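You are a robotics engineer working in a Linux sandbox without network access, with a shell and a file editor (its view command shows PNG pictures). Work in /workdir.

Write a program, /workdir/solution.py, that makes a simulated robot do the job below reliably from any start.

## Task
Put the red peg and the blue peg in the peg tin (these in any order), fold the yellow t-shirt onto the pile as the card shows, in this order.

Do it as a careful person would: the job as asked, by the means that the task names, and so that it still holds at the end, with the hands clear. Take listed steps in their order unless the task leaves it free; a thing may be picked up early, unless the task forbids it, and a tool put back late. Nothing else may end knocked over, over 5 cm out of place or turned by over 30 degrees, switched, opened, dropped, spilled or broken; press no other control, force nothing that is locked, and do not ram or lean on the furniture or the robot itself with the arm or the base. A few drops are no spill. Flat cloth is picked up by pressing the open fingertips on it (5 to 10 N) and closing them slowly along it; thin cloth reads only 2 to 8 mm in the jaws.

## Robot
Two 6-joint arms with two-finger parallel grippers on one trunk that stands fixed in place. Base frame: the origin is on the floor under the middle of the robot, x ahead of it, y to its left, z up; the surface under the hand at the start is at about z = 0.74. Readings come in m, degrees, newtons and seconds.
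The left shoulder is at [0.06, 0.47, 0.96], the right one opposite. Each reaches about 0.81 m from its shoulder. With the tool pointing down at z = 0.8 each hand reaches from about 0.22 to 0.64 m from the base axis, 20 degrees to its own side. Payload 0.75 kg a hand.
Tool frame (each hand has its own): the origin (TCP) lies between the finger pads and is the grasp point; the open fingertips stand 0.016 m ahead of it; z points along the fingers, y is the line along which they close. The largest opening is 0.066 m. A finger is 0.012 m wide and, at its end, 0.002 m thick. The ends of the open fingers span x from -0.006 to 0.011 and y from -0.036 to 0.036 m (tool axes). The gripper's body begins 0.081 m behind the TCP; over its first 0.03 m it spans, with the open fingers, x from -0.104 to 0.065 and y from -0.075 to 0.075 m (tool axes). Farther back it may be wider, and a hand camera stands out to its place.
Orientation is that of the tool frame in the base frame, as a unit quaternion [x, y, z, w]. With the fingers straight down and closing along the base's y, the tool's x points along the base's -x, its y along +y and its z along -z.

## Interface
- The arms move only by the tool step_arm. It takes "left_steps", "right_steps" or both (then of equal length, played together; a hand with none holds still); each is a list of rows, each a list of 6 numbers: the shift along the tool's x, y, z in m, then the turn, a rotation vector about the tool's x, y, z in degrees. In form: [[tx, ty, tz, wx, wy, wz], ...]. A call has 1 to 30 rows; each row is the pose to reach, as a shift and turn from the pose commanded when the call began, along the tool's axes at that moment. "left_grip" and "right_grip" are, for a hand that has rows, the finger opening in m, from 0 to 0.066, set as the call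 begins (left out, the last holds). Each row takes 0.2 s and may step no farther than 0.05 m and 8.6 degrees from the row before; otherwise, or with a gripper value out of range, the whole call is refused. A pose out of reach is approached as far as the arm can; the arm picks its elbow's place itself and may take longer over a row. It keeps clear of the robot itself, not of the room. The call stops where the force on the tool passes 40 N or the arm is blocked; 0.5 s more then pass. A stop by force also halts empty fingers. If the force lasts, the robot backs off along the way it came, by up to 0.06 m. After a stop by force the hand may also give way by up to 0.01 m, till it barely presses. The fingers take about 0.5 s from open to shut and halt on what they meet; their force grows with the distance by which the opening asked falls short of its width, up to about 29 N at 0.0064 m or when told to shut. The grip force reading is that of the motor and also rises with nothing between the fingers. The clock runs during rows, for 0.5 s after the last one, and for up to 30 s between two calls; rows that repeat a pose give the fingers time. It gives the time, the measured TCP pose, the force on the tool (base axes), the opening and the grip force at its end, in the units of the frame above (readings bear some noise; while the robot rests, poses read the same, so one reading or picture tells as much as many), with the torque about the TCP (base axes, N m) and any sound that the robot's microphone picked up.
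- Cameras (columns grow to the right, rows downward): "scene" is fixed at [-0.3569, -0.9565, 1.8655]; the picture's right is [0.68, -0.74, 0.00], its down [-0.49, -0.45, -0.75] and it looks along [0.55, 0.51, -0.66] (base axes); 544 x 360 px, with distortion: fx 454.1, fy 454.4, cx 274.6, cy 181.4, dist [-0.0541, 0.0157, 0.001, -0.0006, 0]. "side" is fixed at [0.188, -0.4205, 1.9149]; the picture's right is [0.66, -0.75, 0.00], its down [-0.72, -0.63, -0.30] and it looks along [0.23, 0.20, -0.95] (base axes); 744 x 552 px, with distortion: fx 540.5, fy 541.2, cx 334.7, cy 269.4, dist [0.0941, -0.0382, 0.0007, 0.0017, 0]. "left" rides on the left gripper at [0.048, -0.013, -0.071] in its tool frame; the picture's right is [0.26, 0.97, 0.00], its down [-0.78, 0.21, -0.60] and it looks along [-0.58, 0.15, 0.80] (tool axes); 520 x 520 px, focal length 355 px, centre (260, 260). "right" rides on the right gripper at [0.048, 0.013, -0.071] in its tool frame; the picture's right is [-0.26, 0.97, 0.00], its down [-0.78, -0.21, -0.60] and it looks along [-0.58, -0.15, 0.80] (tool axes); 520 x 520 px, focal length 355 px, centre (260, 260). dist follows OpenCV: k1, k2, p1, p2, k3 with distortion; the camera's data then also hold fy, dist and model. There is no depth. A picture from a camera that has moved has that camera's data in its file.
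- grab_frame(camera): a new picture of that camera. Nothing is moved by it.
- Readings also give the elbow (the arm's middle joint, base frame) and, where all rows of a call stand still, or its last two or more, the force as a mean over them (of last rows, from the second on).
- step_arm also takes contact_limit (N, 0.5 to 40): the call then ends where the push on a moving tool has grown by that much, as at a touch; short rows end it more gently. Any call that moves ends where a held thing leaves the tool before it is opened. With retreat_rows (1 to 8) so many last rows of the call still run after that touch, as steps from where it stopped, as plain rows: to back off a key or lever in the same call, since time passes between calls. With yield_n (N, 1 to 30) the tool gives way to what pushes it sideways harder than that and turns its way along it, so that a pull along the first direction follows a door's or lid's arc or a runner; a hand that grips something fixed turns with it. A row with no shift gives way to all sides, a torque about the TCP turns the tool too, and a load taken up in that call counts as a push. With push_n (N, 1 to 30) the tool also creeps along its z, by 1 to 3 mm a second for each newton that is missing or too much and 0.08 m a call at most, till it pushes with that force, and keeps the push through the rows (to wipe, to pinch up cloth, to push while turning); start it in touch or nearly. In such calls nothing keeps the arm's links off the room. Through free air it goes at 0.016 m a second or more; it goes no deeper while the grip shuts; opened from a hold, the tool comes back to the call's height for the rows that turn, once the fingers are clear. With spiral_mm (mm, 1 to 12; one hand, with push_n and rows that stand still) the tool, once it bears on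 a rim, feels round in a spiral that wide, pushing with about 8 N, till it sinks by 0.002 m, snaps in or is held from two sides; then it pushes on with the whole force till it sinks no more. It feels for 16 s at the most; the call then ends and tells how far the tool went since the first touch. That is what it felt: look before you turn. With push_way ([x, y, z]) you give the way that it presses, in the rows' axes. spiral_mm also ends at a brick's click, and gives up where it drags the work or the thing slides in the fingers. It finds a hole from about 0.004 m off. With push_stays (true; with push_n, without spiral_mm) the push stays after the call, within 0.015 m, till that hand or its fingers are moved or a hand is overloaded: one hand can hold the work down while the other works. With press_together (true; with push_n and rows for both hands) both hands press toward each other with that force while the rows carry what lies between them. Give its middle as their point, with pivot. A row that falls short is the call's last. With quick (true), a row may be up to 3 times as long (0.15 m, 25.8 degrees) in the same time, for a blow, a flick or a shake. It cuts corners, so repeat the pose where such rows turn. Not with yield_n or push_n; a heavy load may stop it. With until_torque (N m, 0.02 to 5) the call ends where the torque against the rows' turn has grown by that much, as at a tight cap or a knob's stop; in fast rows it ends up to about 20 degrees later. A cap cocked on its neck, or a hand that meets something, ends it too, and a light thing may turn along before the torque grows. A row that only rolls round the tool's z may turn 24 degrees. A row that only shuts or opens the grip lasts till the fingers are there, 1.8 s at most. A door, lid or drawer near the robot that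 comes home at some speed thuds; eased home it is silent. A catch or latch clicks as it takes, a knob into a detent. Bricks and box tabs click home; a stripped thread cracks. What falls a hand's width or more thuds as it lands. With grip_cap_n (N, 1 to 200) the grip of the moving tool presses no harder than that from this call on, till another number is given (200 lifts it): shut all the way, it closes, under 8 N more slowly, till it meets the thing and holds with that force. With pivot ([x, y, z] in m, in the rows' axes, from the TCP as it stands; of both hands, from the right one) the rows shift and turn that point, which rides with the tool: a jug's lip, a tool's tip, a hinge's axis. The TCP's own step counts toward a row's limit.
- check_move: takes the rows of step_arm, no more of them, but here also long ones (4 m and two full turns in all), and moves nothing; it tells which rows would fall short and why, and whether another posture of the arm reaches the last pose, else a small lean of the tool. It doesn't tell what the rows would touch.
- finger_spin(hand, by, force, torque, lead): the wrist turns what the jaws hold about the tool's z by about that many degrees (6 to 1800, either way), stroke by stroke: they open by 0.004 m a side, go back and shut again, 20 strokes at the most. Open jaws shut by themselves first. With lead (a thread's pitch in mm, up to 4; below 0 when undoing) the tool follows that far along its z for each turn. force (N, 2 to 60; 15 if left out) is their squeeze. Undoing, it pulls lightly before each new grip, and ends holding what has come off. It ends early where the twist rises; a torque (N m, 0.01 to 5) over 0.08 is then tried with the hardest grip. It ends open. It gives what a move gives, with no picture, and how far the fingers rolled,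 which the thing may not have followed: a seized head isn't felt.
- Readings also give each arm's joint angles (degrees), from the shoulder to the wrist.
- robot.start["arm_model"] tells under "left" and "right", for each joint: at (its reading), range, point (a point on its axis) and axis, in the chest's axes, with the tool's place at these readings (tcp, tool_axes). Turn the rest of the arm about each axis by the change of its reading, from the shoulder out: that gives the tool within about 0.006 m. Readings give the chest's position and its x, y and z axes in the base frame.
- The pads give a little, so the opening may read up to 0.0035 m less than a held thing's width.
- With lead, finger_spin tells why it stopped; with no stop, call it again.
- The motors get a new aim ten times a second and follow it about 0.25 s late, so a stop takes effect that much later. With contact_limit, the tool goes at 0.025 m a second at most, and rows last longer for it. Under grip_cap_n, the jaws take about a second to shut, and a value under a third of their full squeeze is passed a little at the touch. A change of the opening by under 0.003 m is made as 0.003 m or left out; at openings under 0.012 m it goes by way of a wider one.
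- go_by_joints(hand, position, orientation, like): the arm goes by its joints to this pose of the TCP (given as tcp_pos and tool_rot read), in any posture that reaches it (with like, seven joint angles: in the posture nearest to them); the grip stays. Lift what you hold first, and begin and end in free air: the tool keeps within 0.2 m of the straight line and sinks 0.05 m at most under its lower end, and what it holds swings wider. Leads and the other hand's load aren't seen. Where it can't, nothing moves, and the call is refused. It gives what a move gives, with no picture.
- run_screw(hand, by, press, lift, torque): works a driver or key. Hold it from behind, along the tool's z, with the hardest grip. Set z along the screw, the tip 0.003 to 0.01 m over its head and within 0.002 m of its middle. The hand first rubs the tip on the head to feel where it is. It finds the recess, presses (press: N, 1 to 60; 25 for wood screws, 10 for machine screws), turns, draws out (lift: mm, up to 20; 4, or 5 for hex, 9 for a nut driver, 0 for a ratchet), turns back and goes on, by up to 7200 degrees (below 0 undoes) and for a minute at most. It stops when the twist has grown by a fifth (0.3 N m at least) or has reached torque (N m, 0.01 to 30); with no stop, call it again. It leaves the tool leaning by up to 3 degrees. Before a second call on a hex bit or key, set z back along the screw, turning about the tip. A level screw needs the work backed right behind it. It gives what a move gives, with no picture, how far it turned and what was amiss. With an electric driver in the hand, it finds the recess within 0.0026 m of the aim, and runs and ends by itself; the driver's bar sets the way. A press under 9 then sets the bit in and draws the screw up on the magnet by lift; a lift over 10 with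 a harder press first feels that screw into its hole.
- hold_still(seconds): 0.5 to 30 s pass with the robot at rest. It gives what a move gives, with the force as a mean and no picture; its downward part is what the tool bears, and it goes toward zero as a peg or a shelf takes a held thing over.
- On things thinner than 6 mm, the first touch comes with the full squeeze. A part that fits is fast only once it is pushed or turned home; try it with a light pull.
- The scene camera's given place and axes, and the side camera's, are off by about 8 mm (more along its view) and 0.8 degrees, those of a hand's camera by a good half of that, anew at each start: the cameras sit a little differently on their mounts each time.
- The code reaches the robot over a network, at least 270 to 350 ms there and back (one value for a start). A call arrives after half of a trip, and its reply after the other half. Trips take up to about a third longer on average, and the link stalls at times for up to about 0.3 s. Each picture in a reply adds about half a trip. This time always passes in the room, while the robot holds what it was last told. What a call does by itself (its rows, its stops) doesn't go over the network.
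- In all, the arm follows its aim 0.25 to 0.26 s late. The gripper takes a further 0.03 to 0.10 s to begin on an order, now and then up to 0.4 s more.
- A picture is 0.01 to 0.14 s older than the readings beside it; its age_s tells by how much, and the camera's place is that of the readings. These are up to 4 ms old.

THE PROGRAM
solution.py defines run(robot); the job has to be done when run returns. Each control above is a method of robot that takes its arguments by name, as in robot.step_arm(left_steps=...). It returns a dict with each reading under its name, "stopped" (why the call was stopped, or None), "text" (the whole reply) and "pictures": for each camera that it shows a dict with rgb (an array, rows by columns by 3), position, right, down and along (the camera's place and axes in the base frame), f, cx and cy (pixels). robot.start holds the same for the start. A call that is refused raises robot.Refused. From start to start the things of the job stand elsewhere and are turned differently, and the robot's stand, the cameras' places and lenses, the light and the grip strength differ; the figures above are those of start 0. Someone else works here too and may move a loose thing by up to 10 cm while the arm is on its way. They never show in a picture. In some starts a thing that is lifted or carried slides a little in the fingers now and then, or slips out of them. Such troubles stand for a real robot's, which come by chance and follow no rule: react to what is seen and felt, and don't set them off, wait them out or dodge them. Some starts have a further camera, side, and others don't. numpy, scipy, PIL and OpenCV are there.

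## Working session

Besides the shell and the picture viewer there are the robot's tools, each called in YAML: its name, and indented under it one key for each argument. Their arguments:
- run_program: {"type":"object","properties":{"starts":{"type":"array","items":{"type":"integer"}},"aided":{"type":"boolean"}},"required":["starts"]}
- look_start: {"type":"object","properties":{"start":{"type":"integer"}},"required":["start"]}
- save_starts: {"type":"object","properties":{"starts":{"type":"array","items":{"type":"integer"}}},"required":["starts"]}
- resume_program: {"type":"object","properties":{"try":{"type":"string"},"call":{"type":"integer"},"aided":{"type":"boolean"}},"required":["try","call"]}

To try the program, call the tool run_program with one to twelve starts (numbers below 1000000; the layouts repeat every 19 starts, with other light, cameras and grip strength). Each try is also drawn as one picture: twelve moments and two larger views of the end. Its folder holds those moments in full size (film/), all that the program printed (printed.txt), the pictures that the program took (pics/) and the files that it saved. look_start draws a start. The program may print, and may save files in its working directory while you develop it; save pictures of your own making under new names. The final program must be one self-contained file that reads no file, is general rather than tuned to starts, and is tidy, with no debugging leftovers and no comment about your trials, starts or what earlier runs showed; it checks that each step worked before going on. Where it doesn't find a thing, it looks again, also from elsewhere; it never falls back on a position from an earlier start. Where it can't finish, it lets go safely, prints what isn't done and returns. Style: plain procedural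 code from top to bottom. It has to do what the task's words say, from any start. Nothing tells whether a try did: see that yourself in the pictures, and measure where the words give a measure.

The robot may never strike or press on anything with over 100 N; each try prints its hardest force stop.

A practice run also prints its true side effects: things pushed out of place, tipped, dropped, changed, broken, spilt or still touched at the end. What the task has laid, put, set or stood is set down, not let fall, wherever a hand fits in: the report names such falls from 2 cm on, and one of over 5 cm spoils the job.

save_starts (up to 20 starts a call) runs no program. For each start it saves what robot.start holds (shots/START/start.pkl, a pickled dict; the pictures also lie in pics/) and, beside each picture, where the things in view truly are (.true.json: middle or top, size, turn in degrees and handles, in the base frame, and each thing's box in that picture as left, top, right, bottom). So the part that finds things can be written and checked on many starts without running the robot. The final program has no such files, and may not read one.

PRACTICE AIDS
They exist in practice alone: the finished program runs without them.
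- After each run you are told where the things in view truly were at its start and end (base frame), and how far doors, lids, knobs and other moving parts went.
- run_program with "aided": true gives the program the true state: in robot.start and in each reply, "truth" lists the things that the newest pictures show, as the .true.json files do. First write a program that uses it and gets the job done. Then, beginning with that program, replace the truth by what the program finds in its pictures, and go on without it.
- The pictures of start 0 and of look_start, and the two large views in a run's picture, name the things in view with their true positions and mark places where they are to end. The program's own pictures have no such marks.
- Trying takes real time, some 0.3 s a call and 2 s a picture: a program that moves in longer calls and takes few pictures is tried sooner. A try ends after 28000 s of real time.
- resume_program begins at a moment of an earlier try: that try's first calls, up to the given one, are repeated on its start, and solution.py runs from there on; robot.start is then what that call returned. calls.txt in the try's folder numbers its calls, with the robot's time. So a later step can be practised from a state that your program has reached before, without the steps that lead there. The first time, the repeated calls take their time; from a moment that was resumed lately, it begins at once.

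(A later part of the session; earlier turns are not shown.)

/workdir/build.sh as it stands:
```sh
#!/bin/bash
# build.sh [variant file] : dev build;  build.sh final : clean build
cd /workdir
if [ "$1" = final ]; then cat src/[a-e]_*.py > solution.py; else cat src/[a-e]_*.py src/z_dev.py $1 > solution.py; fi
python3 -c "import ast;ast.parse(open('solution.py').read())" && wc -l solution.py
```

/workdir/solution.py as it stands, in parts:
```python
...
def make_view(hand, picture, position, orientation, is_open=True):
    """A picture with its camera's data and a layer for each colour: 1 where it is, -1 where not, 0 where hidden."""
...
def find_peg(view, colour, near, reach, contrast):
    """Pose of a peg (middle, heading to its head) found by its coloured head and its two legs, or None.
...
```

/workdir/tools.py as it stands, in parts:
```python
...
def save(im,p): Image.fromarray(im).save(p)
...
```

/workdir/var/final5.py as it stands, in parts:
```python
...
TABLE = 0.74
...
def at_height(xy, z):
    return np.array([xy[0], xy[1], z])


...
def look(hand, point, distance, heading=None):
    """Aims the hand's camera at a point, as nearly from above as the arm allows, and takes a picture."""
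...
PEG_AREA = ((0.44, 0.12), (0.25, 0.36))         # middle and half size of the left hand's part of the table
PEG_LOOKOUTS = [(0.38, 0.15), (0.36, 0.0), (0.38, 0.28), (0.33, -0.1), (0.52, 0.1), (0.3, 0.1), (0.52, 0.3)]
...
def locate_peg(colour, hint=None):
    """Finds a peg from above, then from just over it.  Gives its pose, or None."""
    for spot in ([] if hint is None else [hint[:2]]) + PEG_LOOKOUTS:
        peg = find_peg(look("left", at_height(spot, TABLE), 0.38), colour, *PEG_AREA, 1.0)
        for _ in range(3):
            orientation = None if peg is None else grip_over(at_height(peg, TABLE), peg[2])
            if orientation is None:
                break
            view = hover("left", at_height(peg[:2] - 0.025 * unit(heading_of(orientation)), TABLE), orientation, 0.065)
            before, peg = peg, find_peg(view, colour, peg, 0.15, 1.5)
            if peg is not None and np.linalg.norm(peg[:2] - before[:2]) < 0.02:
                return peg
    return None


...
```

run_program:
  starts: [1540,1544,1545,1546,1547,1548,1549,1550,1551,1552,1553,1554]

```text
start 1540: the program ran to its end; ended at 363 s after 230 calls; force stops 0; side effects: none; picture: runs/081_start1540/film.png
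truly, at the start (base frame, m): red peg middle [0.322, 0.294, 0.748], turned -81.0 degrees; wash tin top [0.445, 0.22, 0.744], turned -90.0 degrees; blue peg middle [0.41, 0.106, 0.748], turned 21.0 degrees; yellow t-shirt middle [0.481, -0.129, 0.742], its own corners (two of the hem, then the upper outer ends) [[0.259, -0.308, 0.742], [0.241, 0.025, 0.742], [0.583, 0.129, 0.743], [0.609, -0.376, 0.743]], the middle of its top edge [0.684, -0.119, 0.742], 100% lying open; peg tin middle [0.445, 0.22, 0.757], turned -90.0 degrees
truly, at the end (base frame, m): red peg middle [0.424, 0.219, 0.752], turned -89.0 degrees; wash tin top [0.447, 0.22, 0.744], turned -90.0 degrees; blue peg middle [0.456, 0.221, 0.752], turned 90.0 degrees; yellow t-shirt middle [0.377, -0.513, 0.794], its own corners (two of the hem, then the upper outer ends) [[0.447, -0.49, 0.789], [0.449, -0.554, 0.786], [0.44, -0.467, 0.798], [0.423, -0.573, 0.798]], the middle of its top edge [0.503, -0.532, 0.783], 29% lying open; folded blue t-shirt middle [0.393, -0.515, 0.771], turned -94.0 degrees; folded green t-shirt middle [0.403, -0.515, 0.75], turned -97.0 degrees; peg tin middle [0.447, 0.22, 0.757], turned -90.0 degrees
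Done.

start 1544: the program ran to its end; ended at 353 s after 217 calls; force stops 0; side effects: none; picture: runs/081_start1544/film.png
truly, at the start (base frame, m): red peg middle [0.276, 0.146, 0.748], turned -151.0 degrees; wash tin top [0.395, 0.02, 0.744], turned -90.0 degrees; blue peg middle [0.255, -0.077, 0.748], turned 26.0 degrees; yellow t-shirt middle [0.431, -0.33, 0.742], its own corners (two of the hem, then the upper outer ends) [[0.209, -0.508, 0.742], [0.191, -0.176, 0.742], [0.533, -0.072, 0.743], [0.559, -0.576, 0.743]], the middle of its top edge [0.634, -0.319, 0.742], 100% lying open; peg tin middle [0.395, 0.02, 0.757], turned -90.0 degrees; folding card middle [0.789, -0.509, 0.873], turned -85.0 degrees
truly, at the end (base frame, m): red peg middle [0.243, 0.105, 0.748], turned -149.0 degrees; wash tin top [0.395, 0.02, 0.744], turned -90.0 degrees; blue peg middle [0.406, 0.013, 0.752], turned 92.0 degrees; yellow t-shirt middle [0.431, -0.33, 0.742], its own corners (two of the hem, then the upper outer ends) [[0.209, -0.508, 0.742], [0.191, -0.176, 0.742], [0.533, -0.072, 0.743], [0.559, -0.576, 0.743]], the middle of its top edge [0.634, -0.319, 0.742], 100% lying open; folded blue t-shirt middle [0.367, -0.737, 0.771], turned -72.0 degrees; folded green t-shirt middle [0.376, -0.726, 0.75], turned -75.0 degrees
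Not done: the tin lacks the red peg, and the t-shirt is not folded.

start 1545: the program ran to its end; ended at 336 s after 209 calls; force stops 0; side effects: none; picture: runs/081_start1545/film.png
truly, at the start (base frame, m): red peg middle [0.369, 0.117, 0.748], turned -80.0 degrees; wash tin top [0.455, 0.08, 0.744], turned 83.0 degrees; blue peg middle [0.317, 0.175, 0.748], turned -79.0 degrees; yellow t-shirt middle [0.531, -0.28, 0.742], its own corners (two of the hem, then the upper outer ends) [[0.309, -0.458, 0.742], [0.291, -0.126, 0.742], [0.633, -0.022, 0.743], [0.659, -0.526, 0.743]], the middle of its top edge [0.734, -0.269, 0.742], 100% lying open; peg tin middle [0.455, 0.08, 0.757], turned 83.0 degrees
truly, at the end (base frame, m): red peg middle [0.434, 0.084, 0.752], turned -95.0 degrees; wash tin top [0.454, 0.08, 0.744], turned 83.0 degrees; blue peg middle [0.465, 0.082, 0.752], turned -96.0 degrees; yellow t-shirt middle [0.54, -0.705, 0.795], its own corners (two of the hem, then the upper outer ends) [[0.609, -0.728, 0.789], [0.613, -0.71, 0.794], [0.597, -0.648, 0.784], [0.599, -0.75, 0.8]], the middle of its top edge [0.663, -0.675, 0.778], 28% lying open; folded blue t-shirt middle [0.544, -0.688, 0.771], turned -85.0 degrees
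Done.

start 1546: the program ran to its end; ended at 340 s after 208 calls; force stops 0; side effects: none; picture: runs/081_start1546/film.png
truly, at the start (base frame, m): red peg middle [0.352, 0.227, 0.748], turned -32.0 degrees; wash tin top [0.445, 0.12, 0.744], turned -90.0 degrees; blue peg middle [0.298, 0.072, 0.748], turned -154.0 degrees; yellow t-shirt middle [0.481, -0.23, 0.742], its own corners (two of the hem, then the upper outer ends) [[0.259, -0.408, 0.742], [0.241, -0.076, 0.742], [0.583, 0.028, 0.743], [0.609, -0.476, 0.743]], the middle of its top edge [0.684, -0.219, 0.742], 100% lying open; peg tin middle [0.445, 0.12, 0.757], turned -90.0 degrees
truly, at the end (base frame, m): red peg middle [0.419, 0.121, 0.752], turned -90.0 degrees; wash tin top [0.443, 0.121, 0.744], turned -90.0 degrees; blue peg middle [0.452, 0.12, 0.752], turned -89.0 degrees; yellow t-shirt middle [0.441, -0.655, 0.796], its own corners (two of the hem, then the upper outer ends) [[0.514, -0.675, 0.79], [0.519, -0.655, 0.793], [0.469, -0.602, 0.786], [0.499, -0.665, 0.8]], the middle of its top edge [0.557, -0.612, 0.782], 29% lying open; folded blue t-shirt middle [0.446, -0.647, 0.771], turned -76.0 degrees; folded green t-shirt middle [0.456, -0.634, 0.75], turned -78.0 degrees; peg tin middle [0.443, 0.121, 0.757], turned -90.0 degrees
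Done.

start 1547: the program ran to its end; ended at 338 s after 221 calls; force stops 0; side effects: none; picture: runs/081_start1547/film.png
truly, at the start (base frame, m): red peg middle [0.463, 0.157, 0.748], turned 82.0 degrees; wash tin top [0.352, 0.241, 0.744], turned -9.0 degrees; blue peg middle [0.302, 0.012, 0.748], turned -4.0 degrees; yellow t-shirt middle [0.481, -0.229, 0.742], its own corners (two of the hem, then the upper outer ends) [[0.259, -0.408, 0.742], [0.241, -0.075, 0.742], [0.583, 0.029, 0.743], [0.609, -0.476, 0.743]], the middle of its top edge [0.684, -0.219, 0.742], 100% lying open; peg tin middle [0.352, 0.241, 0.757], turned -9.0 degrees
truly, at the end (base frame, m): red peg middle [0.355, 0.253, 0.752], turned 171.0 degrees; wash tin top [0.351, 0.238, 0.744], turned -9.0 degrees; blue peg middle [0.351, 0.223, 0.752], turned -9.0 degrees; yellow t-shirt middle [0.389, -0.602, 0.794], its own corners (two of the hem, then the upper outer ends) [[0.488, -0.609, 0.788], [0.434, -0.666, 0.788], [0.459, -0.577, 0.791], [0.402, -0.672, 0.796]], the middle of its top edge [0.494, -0.664, 0.783], 29% lying open; folded blue t-shirt middle [0.397, -0.605, 0.771], turned -116.0 degrees; folded green t-shirt middle [0.406, -0.601, 0.75], turned -119.0 degrees; peg tin middle [0.351, 0.238, 0.757], turned -9.0 degrees
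Done.

start 1548: the program ran to its end; ended at 321 s after 196 calls; force stops 0; side effects: none; picture: runs/081_start1548/film.png
truly, at the start (base frame, m): red peg middle [0.388, 0.013, 0.748], turned 99.0 degrees; wash tin top [0.495, 0.02, 0.744], turned -90.0 degrees; blue peg middle [0.402, 0.18, 0.748], turned -90.0 degrees; yellow t-shirt middle [0.531, -0.33, 0.742], its own corners (two of the hem, then the upper outer ends) [[0.309, -0.508, 0.742], [0.291, -0.176, 0.742], [0.633, -0.072, 0.743], [0.659, -0.576, 0.743]], the middle of its top edge [0.734, -0.319, 0.742], 100% lying open; peg tin middle [0.495, 0.02, 0.757], turned -90.0 degrees
truly, at the end (base frame, m): red peg middle [0.479, 0.024, 0.752], turned 90.0 degrees; wash tin top [0.491, 0.021, 0.744], turned -88.0 degrees; blue peg middle [0.511, 0.025, 0.752], turned -92.0 degrees; yellow t-shirt middle [0.509, -0.749, 0.795], its own corners (two of the hem, then the upper outer ends) [[0.585, -0.675, 0.787], [0.579, -0.768, 0.789], [0.559, -0.689, 0.791], [0.573, -0.789, 0.797]], the middle of its top edge [0.636, -0.737, 0.783], 29% lying open
Done.

start 1549: the program ran to its end; ended at 364 s after 235 calls; force stops 0; side effects: none; picture: runs/081_start1549/film.png
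truly, at the start (base frame, m): red peg middle [0.363, 0.332, 0.748], turned -107.0 degrees; wash tin top [0.445, 0.17, 0.744], turned -90.0 degrees; blue peg middle [0.348, 0.129, 0.748], turned -96.0 degrees; yellow t-shirt middle [0.481, -0.18, 0.742], its own corners (two of the hem, then the upper outer ends) [[0.259, -0.358, 0.742], [0.241, -0.026, 0.742], [0.583, 0.078, 0.743], [0.609, -0.426, 0.743]], the middle of its top edge [0.684, -0.169, 0.742], 100% lying open; peg tin middle [0.445, 0.17, 0.757], turned -90.0 degrees
truly, at the end (base frame, m): red peg middle [0.464, 0.171, 0.752], turned -86.0 degrees; wash tin top [0.444, 0.17, 0.744], turned -90.0 degrees; blue peg middle [0.43, 0.174, 0.752], turned -86.0 degrees; yellow t-shirt middle [0.476, -0.617, 0.795], its own corners (two of the hem, then the upper outer ends) [[0.555, -0.552, 0.789], [0.555, -0.616, 0.79], [0.512, -0.56, 0.791], [0.532, -0.667, 0.803]], the middle of its top edge [0.592, -0.592, 0.783], 27% lying open; folded blue t-shirt middle [0.482, -0.614, 0.771], turned -77.0 degrees; folded green t-shirt middle [0.491, -0.6, 0.75], turned -79.0 degrees; peg tin middle [0.444, 0.17, 0.757], turned -90.0 degrees
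Done.

start 1550: the program ran to its end; ended at 322 s after 210 calls; force stops 0; side effects: none; picture: runs/081_start1550/film.png
truly, at the start (base frame, m): red peg middle [0.3, 0.028, 0.748], turned 65.0 degrees; wash tin top [0.445, 0.07, 0.744], turned -90.0 degrees; blue peg middle [0.343, 0.161, 0.748], turned 141.0 degrees; yellow t-shirt middle [0.481, -0.279, 0.742], its own corners (two of the hem, then the upper outer ends) [[0.259, -0.458, 0.742], [0.241, -0.125, 0.742], [0.583, -0.021, 0.743], [0.609, -0.526, 0.743]], the middle of its top edge [0.684, -0.269, 0.742], 100% lying open; peg tin middle [0.445, 0.07, 0.757], turned -90.0 degrees
truly, at the end (base frame, m): red peg middle [0.462, 0.071, 0.752], turned 92.0 degrees; wash tin top [0.439, 0.072, 0.744], turned -89.0 degrees; blue peg middle [0.424, 0.073, 0.752], turned 90.0 degrees; yellow t-shirt middle [0.395, -0.69, 0.796], its own corners (two of the hem, then the upper outer ends) [[0.468, -0.723, 0.789], [0.477, -0.706, 0.795], [0.453, -0.636, 0.785], [0.445, -0.742, 0.807]], the middle of its top edge [0.515, -0.681, 0.783], 27% lying open; folded blue t-shirt middle [0.415, -0.679, 0.771], turned -98.0 degrees; folded green t-shirt middle [0.425, -0.682, 0.75], turned -101.0 degrees
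Done.

start 1551: the program ran to its end; ended at 366 s after 226 calls; force stops 1, the hardest at 42 N; side effects: none; picture: runs/081_start1551/film.png
truly, at the start (base frame, m): red peg middle [0.431, 0.008, 0.748], turned 67.0 degrees; wash tin top [0.326, 0.114, 0.744], turned -177.0 degrees; blue peg middle [0.294, -0.12, 0.748], turned 157.0 degrees; yellow t-shirt middle [0.481, -0.33, 0.742], its own corners (two of the hem, then the upper outer ends) [[0.259, -0.508, 0.742], [0.241, -0.176, 0.742], [0.583, -0.072, 0.743], [0.609, -0.576, 0.743]], the middle of its top edge [0.684, -0.319, 0.742], 100% lying open; peg tin middle [0.326, 0.114, 0.757], turned -177.0 degrees; folded blue t-shirt middle [0.366, -0.677, 0.771], turned -87.0 degrees; folded green t-shirt middle [0.377, -0.671, 0.75], turned -90.0 degrees
truly, at the end (base frame, m): red peg middle [0.326, 0.135, 0.752], turned 2.0 degrees; wash tin top [0.325, 0.118, 0.744], turned -177.0 degrees; blue peg middle [0.322, 0.107, 0.752], turned 180.0 degrees; yellow t-shirt middle [0.357, -0.682, 0.796], its own corners (two of the hem, then the upper outer ends) [[0.433, -0.688, 0.789], [0.424, -0.687, 0.792], [0.412, -0.634, 0.79], [0.41, -0.736, 0.797]], the middle of its top edge [0.483, -0.683, 0.783], 28% lying open; folded blue t-shirt middle [0.367, -0.678, 0.771], turned -87.0 degrees; folded green t-shirt middle [0.377, -0.672, 0.75], turned -90.0 degrees; peg tin middle [0.325, 0.118, 0.757], turned -177.0 degrees
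Done.

start 1552: the program ran to its end; ended at 365 s after 222 calls; force stops 0; side effects: none; picture: runs/081_start1552/film.png
truly, at the start (base frame, m): red peg middle [0.308, 0.075, 0.748], turned 177.0 degrees; wash tin top [0.445, 0.07, 0.744], turned -90.0 degrees; blue peg middle [0.368, -0.081, 0.748], turned -5.0 degrees; yellow t-shirt middle [0.481, -0.28, 0.742], its own corners (two of the hem, then the upper outer ends) [[0.259, -0.458, 0.742], [0.241, -0.126, 0.742], [0.583, -0.022, 0.743], [0.609, -0.526, 0.743]], the middle of its top edge [0.684, -0.269, 0.742], 100% lying open; peg tin middle [0.445, 0.07, 0.757], turned -90.0 degrees
truly, at the end (base frame, m): red peg middle [0.423, 0.076, 0.752], turned 90.0 degrees; wash tin top [0.445, 0.07, 0.744], turned -90.0 degrees; blue peg middle [0.457, 0.075, 0.752], turned -89.0 degrees; yellow t-shirt middle [0.47, -0.695, 0.794], its own corners (two of the hem, then the upper outer ends) [[0.534, -0.605, 0.787], [0.549, -0.693, 0.789], [0.509, -0.634, 0.79], [0.518, -0.628, 0.791]], the middle of its top edge [0.575, -0.651, 0.783], 30% lying open; folded blue t-shirt middle [0.48, -0.703, 0.771], turned -70.0 degrees; folded green t-shirt middle [0.488, -0.694, 0.75], turned -73.0 degrees
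Not done: the folded t-shirt does not lie square on the pile.

start 1553: the program ran to its end; ended at 353 s after 210 calls; force stops 0; side effects: none; picture: runs/081_start1553/film.png
truly, at the start (base frame, m): red peg middle [0.376, 0.231, 0.748], turned 10.0 degrees; wash tin top [0.445, 0.12, 0.744], turned -90.0 degrees; blue peg middle [0.341, 0.0, 0.748], turned -35.0 degrees; yellow t-shirt middle [0.481, -0.23, 0.742], its own corners (two of the hem, then the upper outer ends) [[0.259, -0.408, 0.742], [0.241, -0.076, 0.742], [0.583, 0.028, 0.743], [0.609, -0.476, 0.743]], the middle of its top edge [0.684, -0.219, 0.742], 100% lying open; peg tin middle [0.445, 0.12, 0.757], turned -90.0 degrees
truly, at the end (base frame, m): red peg middle [0.422, 0.116, 0.752], turned 92.0 degrees; wash tin top [0.444, 0.121, 0.744], turned -90.0 degrees; blue peg middle [0.455, 0.126, 0.752], turned -90.0 degrees; yellow t-shirt middle [0.408, -0.655, 0.796], its own corners (two of the hem, then the upper outer ends) [[0.492, -0.598, 0.793], [0.483, -0.664, 0.79], [0.444, -0.594, 0.793], [0.459, -0.68, 0.795]], the middle of its top edge [0.527, -0.638, 0.781], 27% lying open; folded blue t-shirt middle [0.411, -0.657, 0.771], turned -80.0 degrees; folded green t-shirt middle [0.422, -0.645, 0.75], turned -82.0 degrees; peg tin middle [0.444, 0.121, 0.757], turned -90.0 degrees
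Done.

start 1554: the program ran to its end; ended at 331 s after 206 calls; force stops 0; side effects: none; picture: runs/081_start1554/film.png
truly, at the start (base frame, m): red peg middle [0.292, 0.034, 0.748], turned 126.0 degrees; wash tin top [0.445, 0.17, 0.744], turned -90.0 degrees; blue peg middle [0.298, 0.289, 0.748], turned -153.0 degrees; yellow t-shirt middle [0.481, -0.18, 0.742], its own corners (two of the hem, then the upper outer ends) [[0.259, -0.358, 0.742], [0.241, -0.026, 0.742], [0.583, 0.078, 0.743], [0.609, -0.426, 0.743]], the middle of its top edge [0.684, -0.169, 0.742], 100% lying open; peg tin middle [0.445, 0.17, 0.757], turned -90.0 degrees
truly, at the end (base frame, m): red peg middle [0.461, 0.174, 0.752], turned 89.0 degrees; wash tin top [0.445, 0.171, 0.744], turned -91.0 degrees; blue peg middle [0.431, 0.168, 0.752], turned -90.0 degrees; yellow t-shirt middle [0.487, -0.579, 0.797], its own corners (two of the hem, then the upper outer ends) [[0.562, -0.56, 0.788], [0.563, -0.559, 0.795], [0.509, -0.527, 0.79], [0.556, -0.587, 0.798]], the middle of its top edge [0.592, -0.528, 0.783], 26% lying open; folded blue t-shirt middle [0.498, -0.577, 0.771], turned -67.0 degrees; folded green t-shirt middle [0.506, -0.569, 0.75], turned -70.0 degrees; peg tin middle [0.445, 0.171, 0.757], turned -91.0 degrees
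Done.
```

```bash
cd /workdir; cmp solution.py var/final5.py; (timeout 100 python3 mf.py 081_start1540 081_start1545 081_start1546 081_start1547 081_start1548 081_start1549 081_start155 > mf81.txt 2>&1 &) ; python3 - <<'E'
from PIL import Image, ImageDraw
import glob
fs=sorted(glob.glob('runs/081_start1544/pics/*_left.png')); print(len(fs))
fs=fs[:36]
W=9;S=220
im=Image.new('RGB',(W*S,((len(fs)+W-1)//W)*S))
for i,f in enumerate(fs):
    p=Image.open(f).convert('RGB').resize((S,S)); ImageDraw.Draw(p).text((3,3),f.split('/')[-1],fill=(255,0,255)); im.paste(p,((i%W)*S,(i//W)*S))
im.save('v/b.png')
E
head -70 runs/081_start1544/calls.txt | awk '{printf "%s:%s%s ",$1,$2,($4=="grab_frame"?"P":"")}'
```

```text
93
1:3.0 2:4.8 3:5.1P 4:8.5 5:8.9P 6:12.5 7:12.8P 8:15.2 9:15.5P 10:18.1 11:21.4 12:21.7P 13:23.5 14:23.8P 15:26.7 16:27.1P 17:29.8 18:30.1P 19:32.8 20:33.2P 21:36.2 22:36.5P 23:38.0 24:39.2 25:40.4 26:41.5 27:42.7 28:44.3 29:46.2 30:47.2 31:50.6 32:51.0P 33:56.1 34:56.4P 35:59.7 36:60.0P 37:63.0 38:63.4P 39:66.4 40:66.8P 41:70.4 42:70.8P 43:73.2 44:73.6P 45:76.2 46:76.5P 47:80.0 48:80.3P 49:82.6 50:83.0P 51:85.1 52:85.4P 53:88.5 54:88.8P 55:92.0 56:92.4P 57:95.4 58:95.7P 59:98.2 60:98.6P 61:101.8 62:102.1P 63:105.2 64:105.5P 65:108.5 66:108.9P 67:112.3 68:112.6P 69:115.1 70:115.4P 
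```

View /workdir/v/b.png

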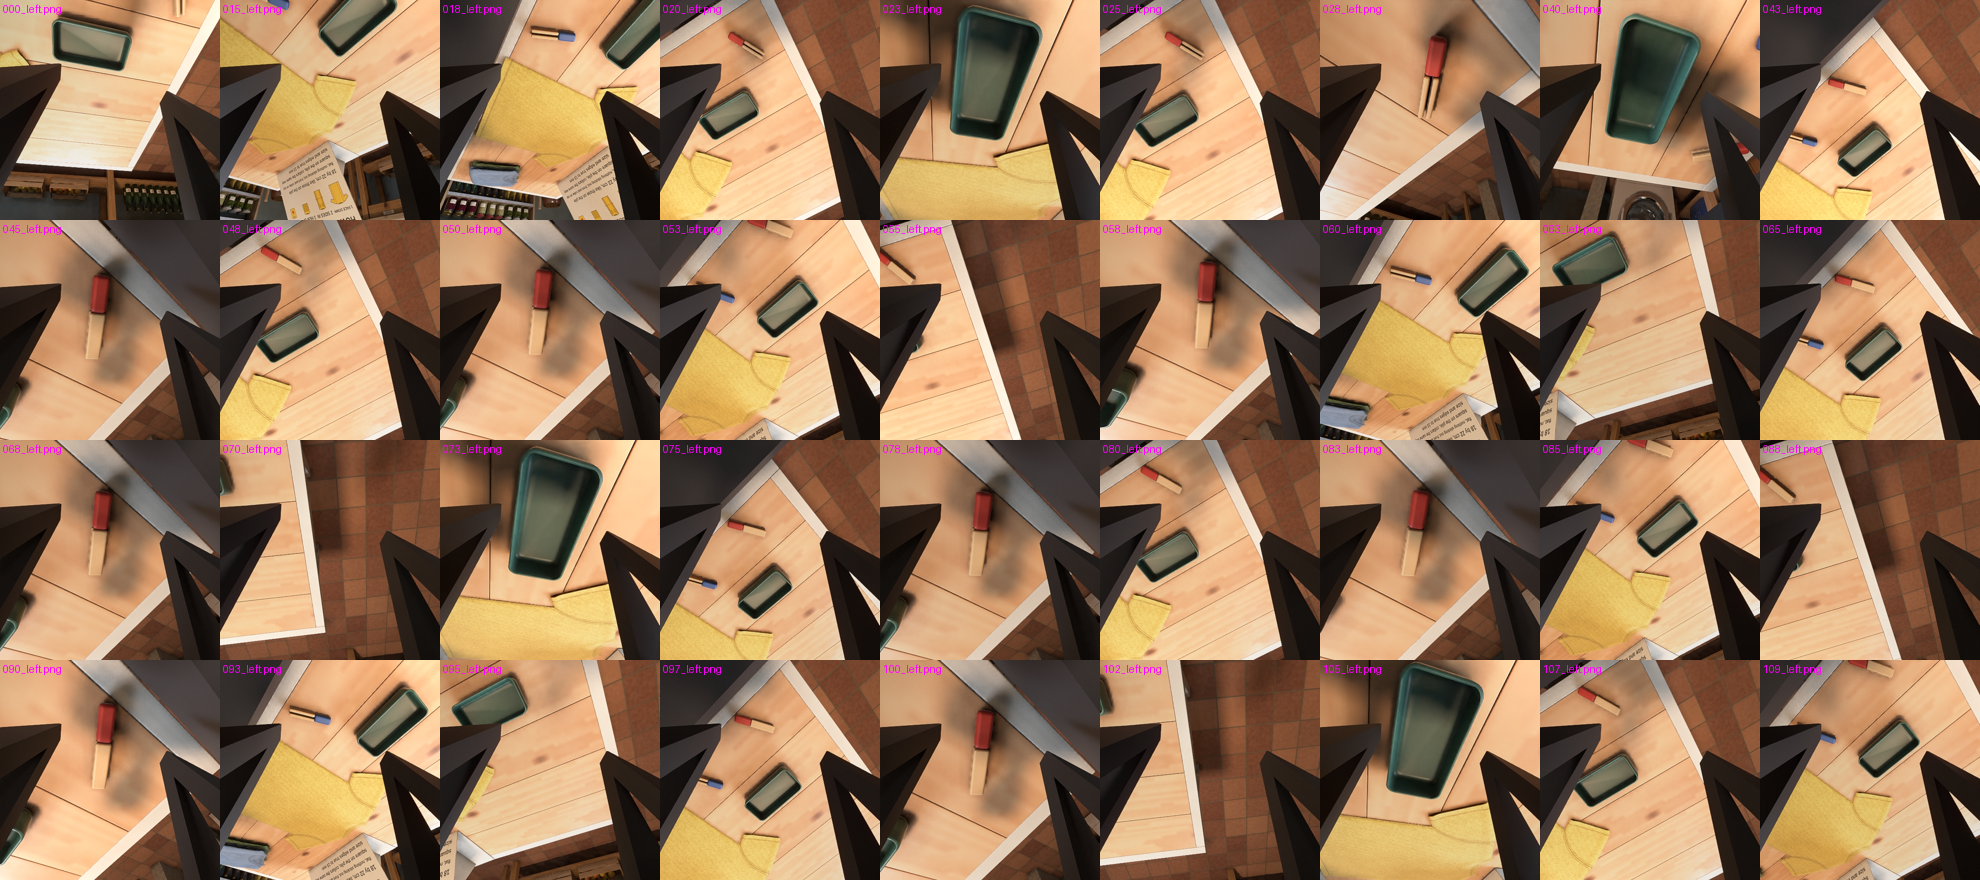

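```bash
cd /workdir; cat > pg.py <<'E'
import sys,glob,json,cv2,numpy as np
exec(open('solution.py').read())
A=np.array([[0.26,0.97,0],[-0.78,0.21,-0.60],[-0.58,0.15,0.80]]); U,_,V=np.linalg.svd(A); A=U@V
def load(f):
    j=json.load(open(f[:-3]+'json')); j['rgb']=cv2.imread(f)[...,::-1].copy()
    R=np.array([j['right'],j['down'],j['along']]).T@A
    return make_view('left',j,np.array(j['position'])-R@[0.048,-0.013,-0.071],R)
for f in sorted(glob.glob('runs/081_start1544/pics/*left.png'))[:26]:
    v=load(f)
    if v['position'][2]<0.95 and f[-12:-9] in ('028','045','050','058','068','078','083'):
        print(f[-12:-9],[None if (p:=find_peg(v,'red',(0.25,0.11),0.15,c)) is None else p.round(3).tolist() for c in (1.5,1.2,1.0,0.7,0.4,0.1)])
E
timeout 40 python3 pg.py; cat mf81.txt
```

```text
028 [[0.27, 0.146, -145.362], [0.27, 0.146, -145.362], [0.27, 0.146, -145.362], [0.27, 0.146, -145.362], [0.27, 0.146, -145.362], [0.27, 0.146, -145.362]]
045 [None, None, None, [0.239, 0.104, -143.716], [0.239, 0.104, -143.716], [0.239, 0.104, -143.716]]
050 [None, None, [0.239, 0.103, -145.947], [0.239, 0.103, -145.947], [0.239, 0.103, -145.947], [0.239, 0.103, -145.947]]
058 [None, [0.239, 0.103, -146.414], [0.239, 0.103, -146.414], [0.239, 0.103, -146.414], [0.239, 0.103, -146.414], [0.239, 0.103, -146.414]]
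068 [None, None, None, [0.239, 0.104, -145.342], [0.239, 0.104, -145.342], [0.239, 0.104, -145.342]]
078 [None, None, [0.238, 0.105, -142.399], [0.238, 0.105, -142.399], [0.238, 0.105, -142.399], [0.238, 0.105, -142.399]]
083 [None, None, None, [0.24, 0.103, -146.033], [0.24, 0.103, -146.033], [0.24, 0.103, -146.033]]
```

View /workdir/v/a.png

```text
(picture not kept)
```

```bash
cd /workdir; python3 - <<'E'
p='src/d_pegs.py'; s=open(p).read()
s=s.replace('''    """Finds a peg from above, then from just over it.  Gives its pose, or None."""
    for spot in ([] if hint is None else [hint[:2]]) + PEG_LOOKOUTS:
        peg = find_peg(look("left", at_height(spot, TABLE), 0.38), colour, *PEG_AREA, 1.0)
''','''    """Finds a peg from above, then from just over it.  Gives its pose, or None.

    In a second round less contrast will do, for a peg on its side hides the slot between its legs.
    """
    for contrast, spot in product((1.0, 0.3), ([] if hint is None else [hint[:2]]) + PEG_LOOKOUTS):
        peg = find_peg(look("left", at_height(spot, TABLE), 0.38), colour, *PEG_AREA, contrast)
''')
s=s.replace("find_peg(view, colour, peg, 0.15, 1.5)","find_peg(view, colour, peg, 0.15, 1.5 * contrast)")
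open(p,'w').write(s)
E
./build.sh final; diff solution.py var/final5.py; cp solution.py var/final6.py; for i in $(seq 30); do pgrep -f mf.py >/dev/null || break; [ -s mf81.txt ] && break; sleep 1; done; sleep 1; cat mf81.txt
```

```text
1189 solution.py
574,579c574,576
<     """Finds a peg from above, then from just over it.  Gives its pose, or None.
< 
<     In a second round less contrast will do, for a peg on its side hides the slot between its legs.
<     """
<     for contrast, spot in product((1.0, 0.3), ([] if hint is None else [hint[:2]]) + PEG_LOOKOUTS):
<         peg = find_peg(look("left", at_height(spot, TABLE), 0.38), colour, *PEG_AREA, contrast)
---
>     """Finds a peg from above, then from just over it.  Gives its pose, or None."""
>     for spot in ([] if hint is None else [hint[:2]]) + PEG_LOOKOUTS:
>         peg = find_peg(look("left", at_height(spot, TABLE), 0.38), colour, *PEG_AREA, 1.0)
585c582
<             before, peg = peg, find_peg(view, colour, peg, 0.15, 1.5 * contrast)
---
>             before, peg = peg, find_peg(view, colour, peg, 0.15, 1.5)
081_start1540 size [244 185] stick L R far near [ 5  4 11  3] edges vs pile [-2  1  9  7] yaw -4.0 askew 8 notch -3 would tug False
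081_start1545 size [227 191] stick L R far near [10  8  7  3] edges vs pile [-12  12   6  -6] yaw -1.0 askew 13 notch 9 would tug False
081_start1546 size [236 204] stick L R far near [ 9 16  9 10] edges vs pile [ 2 14  8 -1] yaw 1.0 askew 8 notch 1 would tug False
081_start1547 size [233 198] stick L R far near [ 4 14 10  6] edges vs pile [-3 12  6  2] yaw -5.0 askew 15 notch -3 would tug False
081_start1548 size [241 198] stick L R far near [10 10  9  4] edges vs pile [6 3 7 5] yaw 0.0 askew 4 notch 2 would tug False
081_start1549 size [232 187] stick L R far near [3 9 9 5] edges vs pile [-7  6  9 -5] yaw -1.0 askew 9 notch -1 would tug False
081_start1550 size [242 188] stick L R far near [ 9 13 10 13] edges vs pile [ 1  4  1 10] yaw 6.0 askew 15 notch 3 would tug False
081_start1551 size [241 186] stick L R far near [ 9 10 11  4] edges vs pile [-7  6 10  3] yaw -5.0 askew 12 notch -2 would tug False
081_start1552 size [234 217] stick L R far near [15 13 10 12] edges vs pile [27  2  3  2] yaw 2.0 askew 15 notch -4 would tug False
081_start1553 size [233 187] stick L R far near [ 6  8  9 11] edges vs pile [-1  0  7 -1] yaw -3.0 askew 15 notch -5 would tug False
081_start1554 size [230 191] stick L R far near [14  7 15  6] edges vs pile [ 6 -5  3 -2] yaw -3.0 askew 12 notch -5 would tug False
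```

View /workdir/v/a.png

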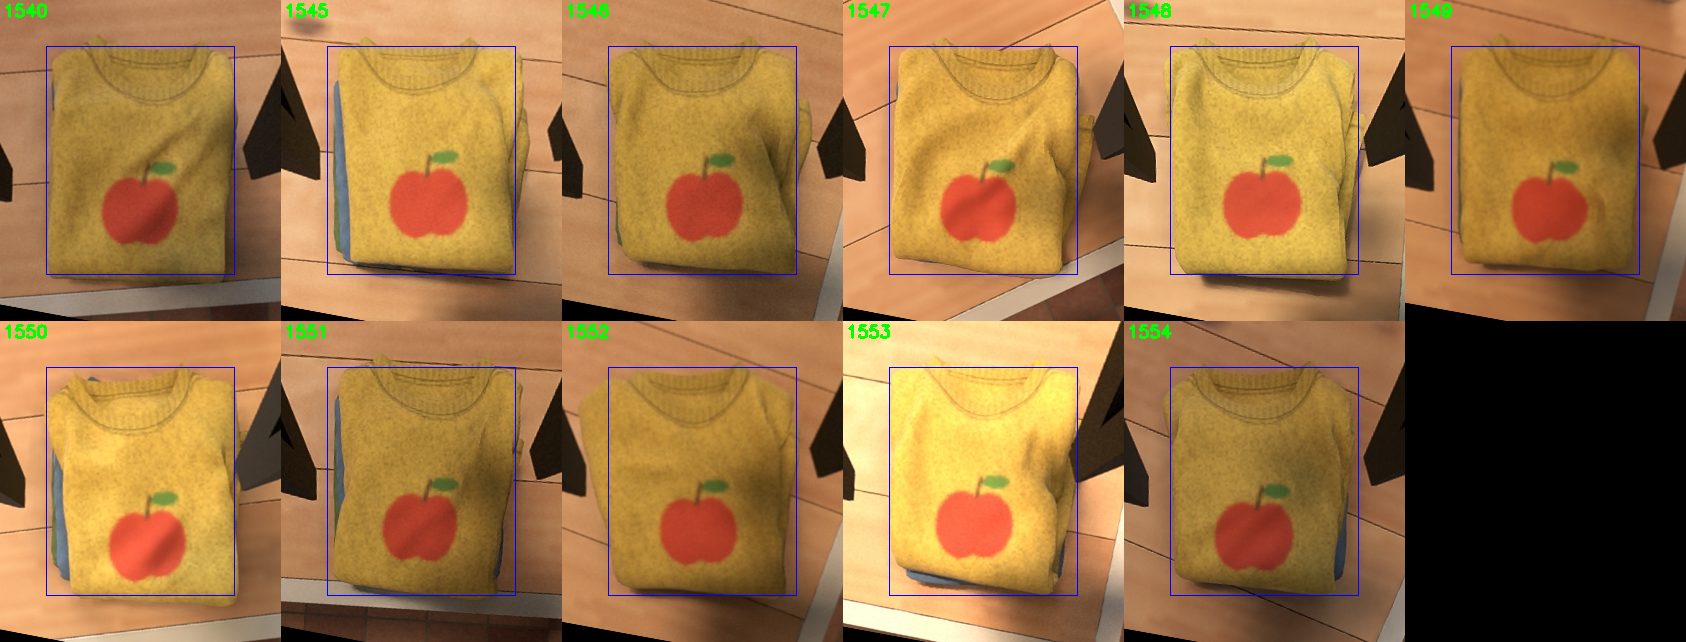

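run_program:
  starts: [1544,1555,1556]

```text
start 1544: the program ran to its end; ended at 352 s after 220 calls; force stops 2, the hardest at 44 N; side effects: none; picture: runs/082_start1544/film.png
truly, at the start (base frame, m): red peg middle [0.276, 0.146, 0.748], turned -151.0 degrees; wash tin top [0.395, 0.02, 0.744], turned -90.0 degrees; blue peg middle [0.255, -0.077, 0.748], turned 26.0 degrees; yellow t-shirt middle [0.431, -0.33, 0.742], its own corners (two of the hem, then the upper outer ends) [[0.209, -0.508, 0.742], [0.191, -0.176, 0.742], [0.533, -0.072, 0.743], [0.559, -0.576, 0.743]], the middle of its top edge [0.634, -0.319, 0.742], 100% lying open; peg tin middle [0.395, 0.02, 0.757], turned -90.0 degrees; folding card middle [0.789, -0.509, 0.873], turned -85.0 degrees
truly, at the end (base frame, m): red peg middle [0.4, 0.018, 0.752], turned -91.0 degrees; wash tin top [0.388, 0.021, 0.744], turned -91.0 degrees; blue peg middle [0.372, 0.022, 0.752], turned 87.0 degrees; yellow t-shirt middle [0.358, -0.735, 0.797], its own corners (two of the hem, then the upper outer ends) [[0.425, -0.632, 0.79], [0.432, -0.72, 0.79], [0.388, -0.667, 0.79], [0.418, -0.776, 0.802]], the middle of its top edge [0.462, -0.681, 0.783], 27% lying open; folded blue t-shirt middle [0.367, -0.737, 0.771], turned -72.0 degrees; folded green t-shirt middle [0.376, -0.726, 0.75], turned -75.0 degrees
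Done.

start 1555: the program ran to its end; ended at 338 s after 208 calls; force stops 0; side effects: none; picture: runs/082_start1555/film.png
truly, at the start (base frame, m): red peg middle [0.377, 0.029, 0.748], turned 54.0 degrees; wash tin top [0.346, 0.244, 0.744], turned -176.0 degrees; blue peg middle [0.294, 0.116, 0.748], turned 57.0 degrees; yellow t-shirt middle [0.481, -0.23, 0.742], its own corners (two of the hem, then the upper outer ends) [[0.259, -0.408, 0.742], [0.241, -0.076, 0.742], [0.583, 0.028, 0.743], [0.609, -0.476, 0.743]], the middle of its top edge [0.684, -0.219, 0.742], 100% lying open; peg tin middle [0.346, 0.244, 0.757], turned -176.0 degrees
truly, at the end (base frame, m): red peg middle [0.34, 0.258, 0.752], turned 5.0 degrees; wash tin top [0.345, 0.246, 0.744], turned -177.0 degrees; blue peg middle [0.35, 0.234, 0.752], turned 7.0 degrees; yellow t-shirt middle [0.464, -0.638, 0.796], its own corners (two of the hem, then the upper outer ends) [[0.533, -0.656, 0.79], [0.541, -0.652, 0.796], [0.51, -0.598, 0.79], [0.503, -0.69, 0.796]], the middle of its top edge [0.585, -0.635, 0.783], 27% lying open; peg tin middle [0.345, 0.246, 0.757], turned -177.0 degrees; folded blue t-shirt middle [0.473, -0.632, 0.771], turned -93.0 degrees; folded green t-shirt middle [0.483, -0.632, 0.75], turned -96.0 degrees
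Done.

start 1556: the program ran to its end; ended at 314 s after 197 calls; force stops 0; side effects: none; picture: runs/082_start1556/film.png
truly, at the start (base frame, m): red peg middle [0.328, 0.06, 0.748], turned -82.0 degrees; wash tin top [0.495, 0.12, 0.744], turned -90.0 degrees; blue peg middle [0.392, 0.129, 0.748], turned 123.0 degrees; yellow t-shirt middle [0.531, -0.23, 0.742], its own corners (two of the hem, then the upper outer ends) [[0.309, -0.408, 0.742], [0.291, -0.076, 0.742], [0.633, 0.028, 0.743], [0.659, -0.476, 0.743]], the middle of its top edge [0.734, -0.219, 0.742], 100% lying open; peg tin middle [0.495, 0.12, 0.757], turned -90.0 degrees
truly, at the end (base frame, m): red peg middle [0.515, 0.121, 0.752], turned -90.0 degrees; wash tin top [0.493, 0.121, 0.744], turned -90.0 degrees; blue peg middle [0.48, 0.123, 0.752], turned 92.0 degrees; yellow t-shirt middle [0.451, -0.605, 0.795], its own corners (two of the hem, then the upper outer ends) [[0.529, -0.537, 0.788], [0.536, -0.621, 0.787], [0.49, -0.529, 0.792], [0.508, -0.653, 0.797]], the middle of its top edge [0.566, -0.588, 0.783], 27% lying open; folded blue t-shirt middle [0.455, -0.606, 0.771], turned -76.0 degrees; folded green t-shirt middle [0.465, -0.594, 0.75], turned -78.0 degrees
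Done.
```

```bash
cd /workdir; cmp solution.py var/final6.py; timeout 40 python3 mf.py 082_start1555 082_start1556 082_start1544
```

```text
082_start1544 size [224 194] stick L R far near [ 8  9 10  5] edges vs pile [10 -4  1 -7] yaw 1.0 askew 8 notch 9 would tug False
082_start1555 size [238 187] stick L R far near [ 6 11 12  9] edges vs pile [-6  6  5  0] yaw 2.0 askew 8 notch 3 would tug False
082_start1556 size [236 188] stick L R far near [ 4 13  9  9] edges vs pile [ 2  0 13  3] yaw -5.0 askew 16 notch 2 would tug False
```

View /workdir/v/a.png

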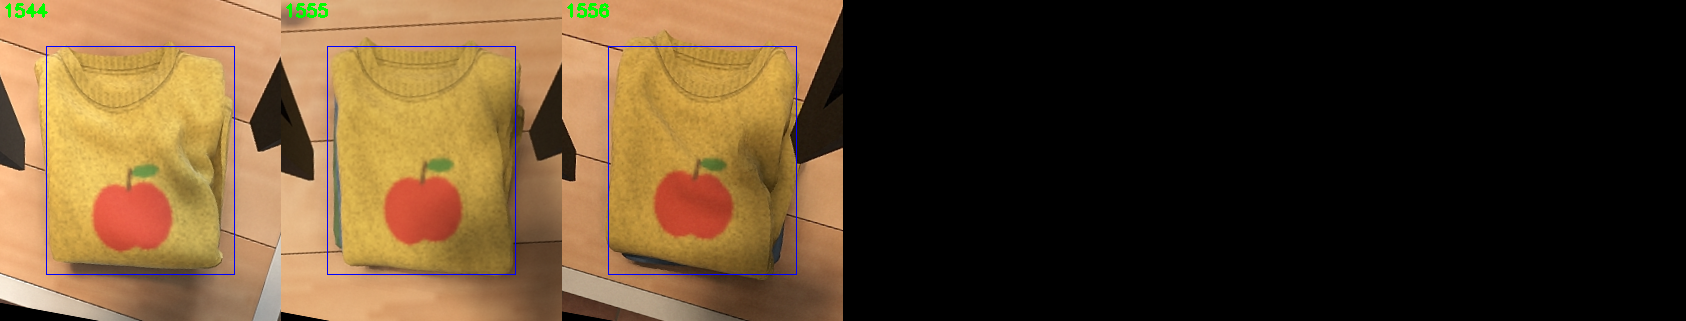

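```bash
cd /workdir; python3 - <<'E'
from PIL import Image, ImageDraw
import glob
fs=sorted(glob.glob('runs/082_start1544/pics/*_left.png')); print(len(fs))
W=7;S=240
im=Image.new('RGB',(W*S,((len(fs)+W-1)//W)*S))
for i,f in enumerate(fs):
    p=Image.open(f).convert('RGB').resize((S,S)); ImageDraw.Draw(p).text((3,3),f.split('/')[-1],fill=(255,0,255)); im.paste(p,((i%W)*S,(i//W)*S))
im.save('v/b.png')
E
cmp solution.py runs/082_start1544/solution.py && echo same; grep -n "open(\|pickle\|truth\|import \|print(" solution.py
```

```text
16
same
6:from itertools import product
8:import cv2
9:import numpy as np
10:from scipy.optimize import least_squares
11:from scipy.spatial.transform import Rotation
1184:        print("Not done: the tin lacks the " + " and the ".join(missing) + " peg, and the t-shirt is not folded.")
1189:    print("Done." if problem is None else "Not done: " + problem + ".")
```

View /workdir/v/b.png

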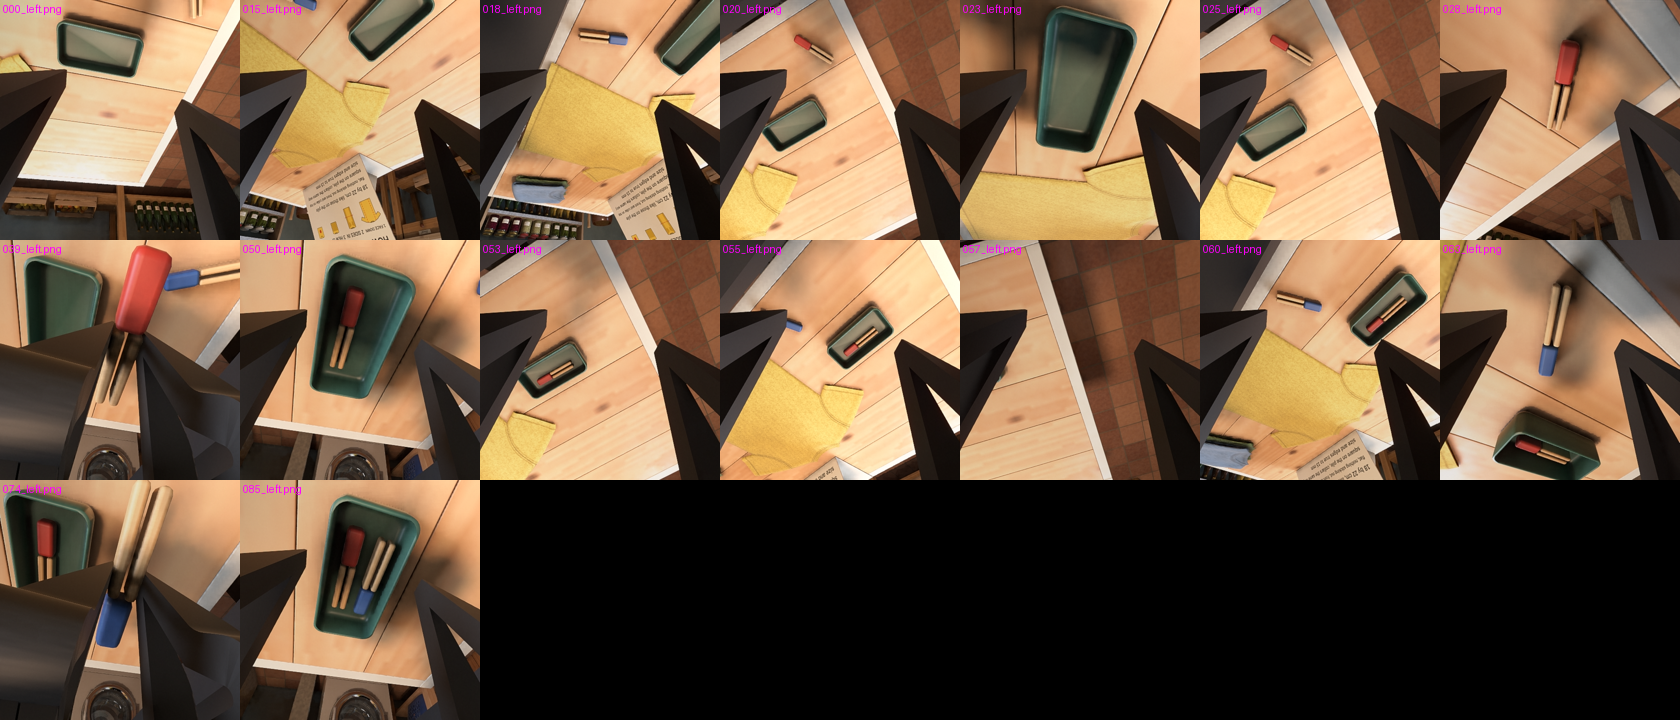

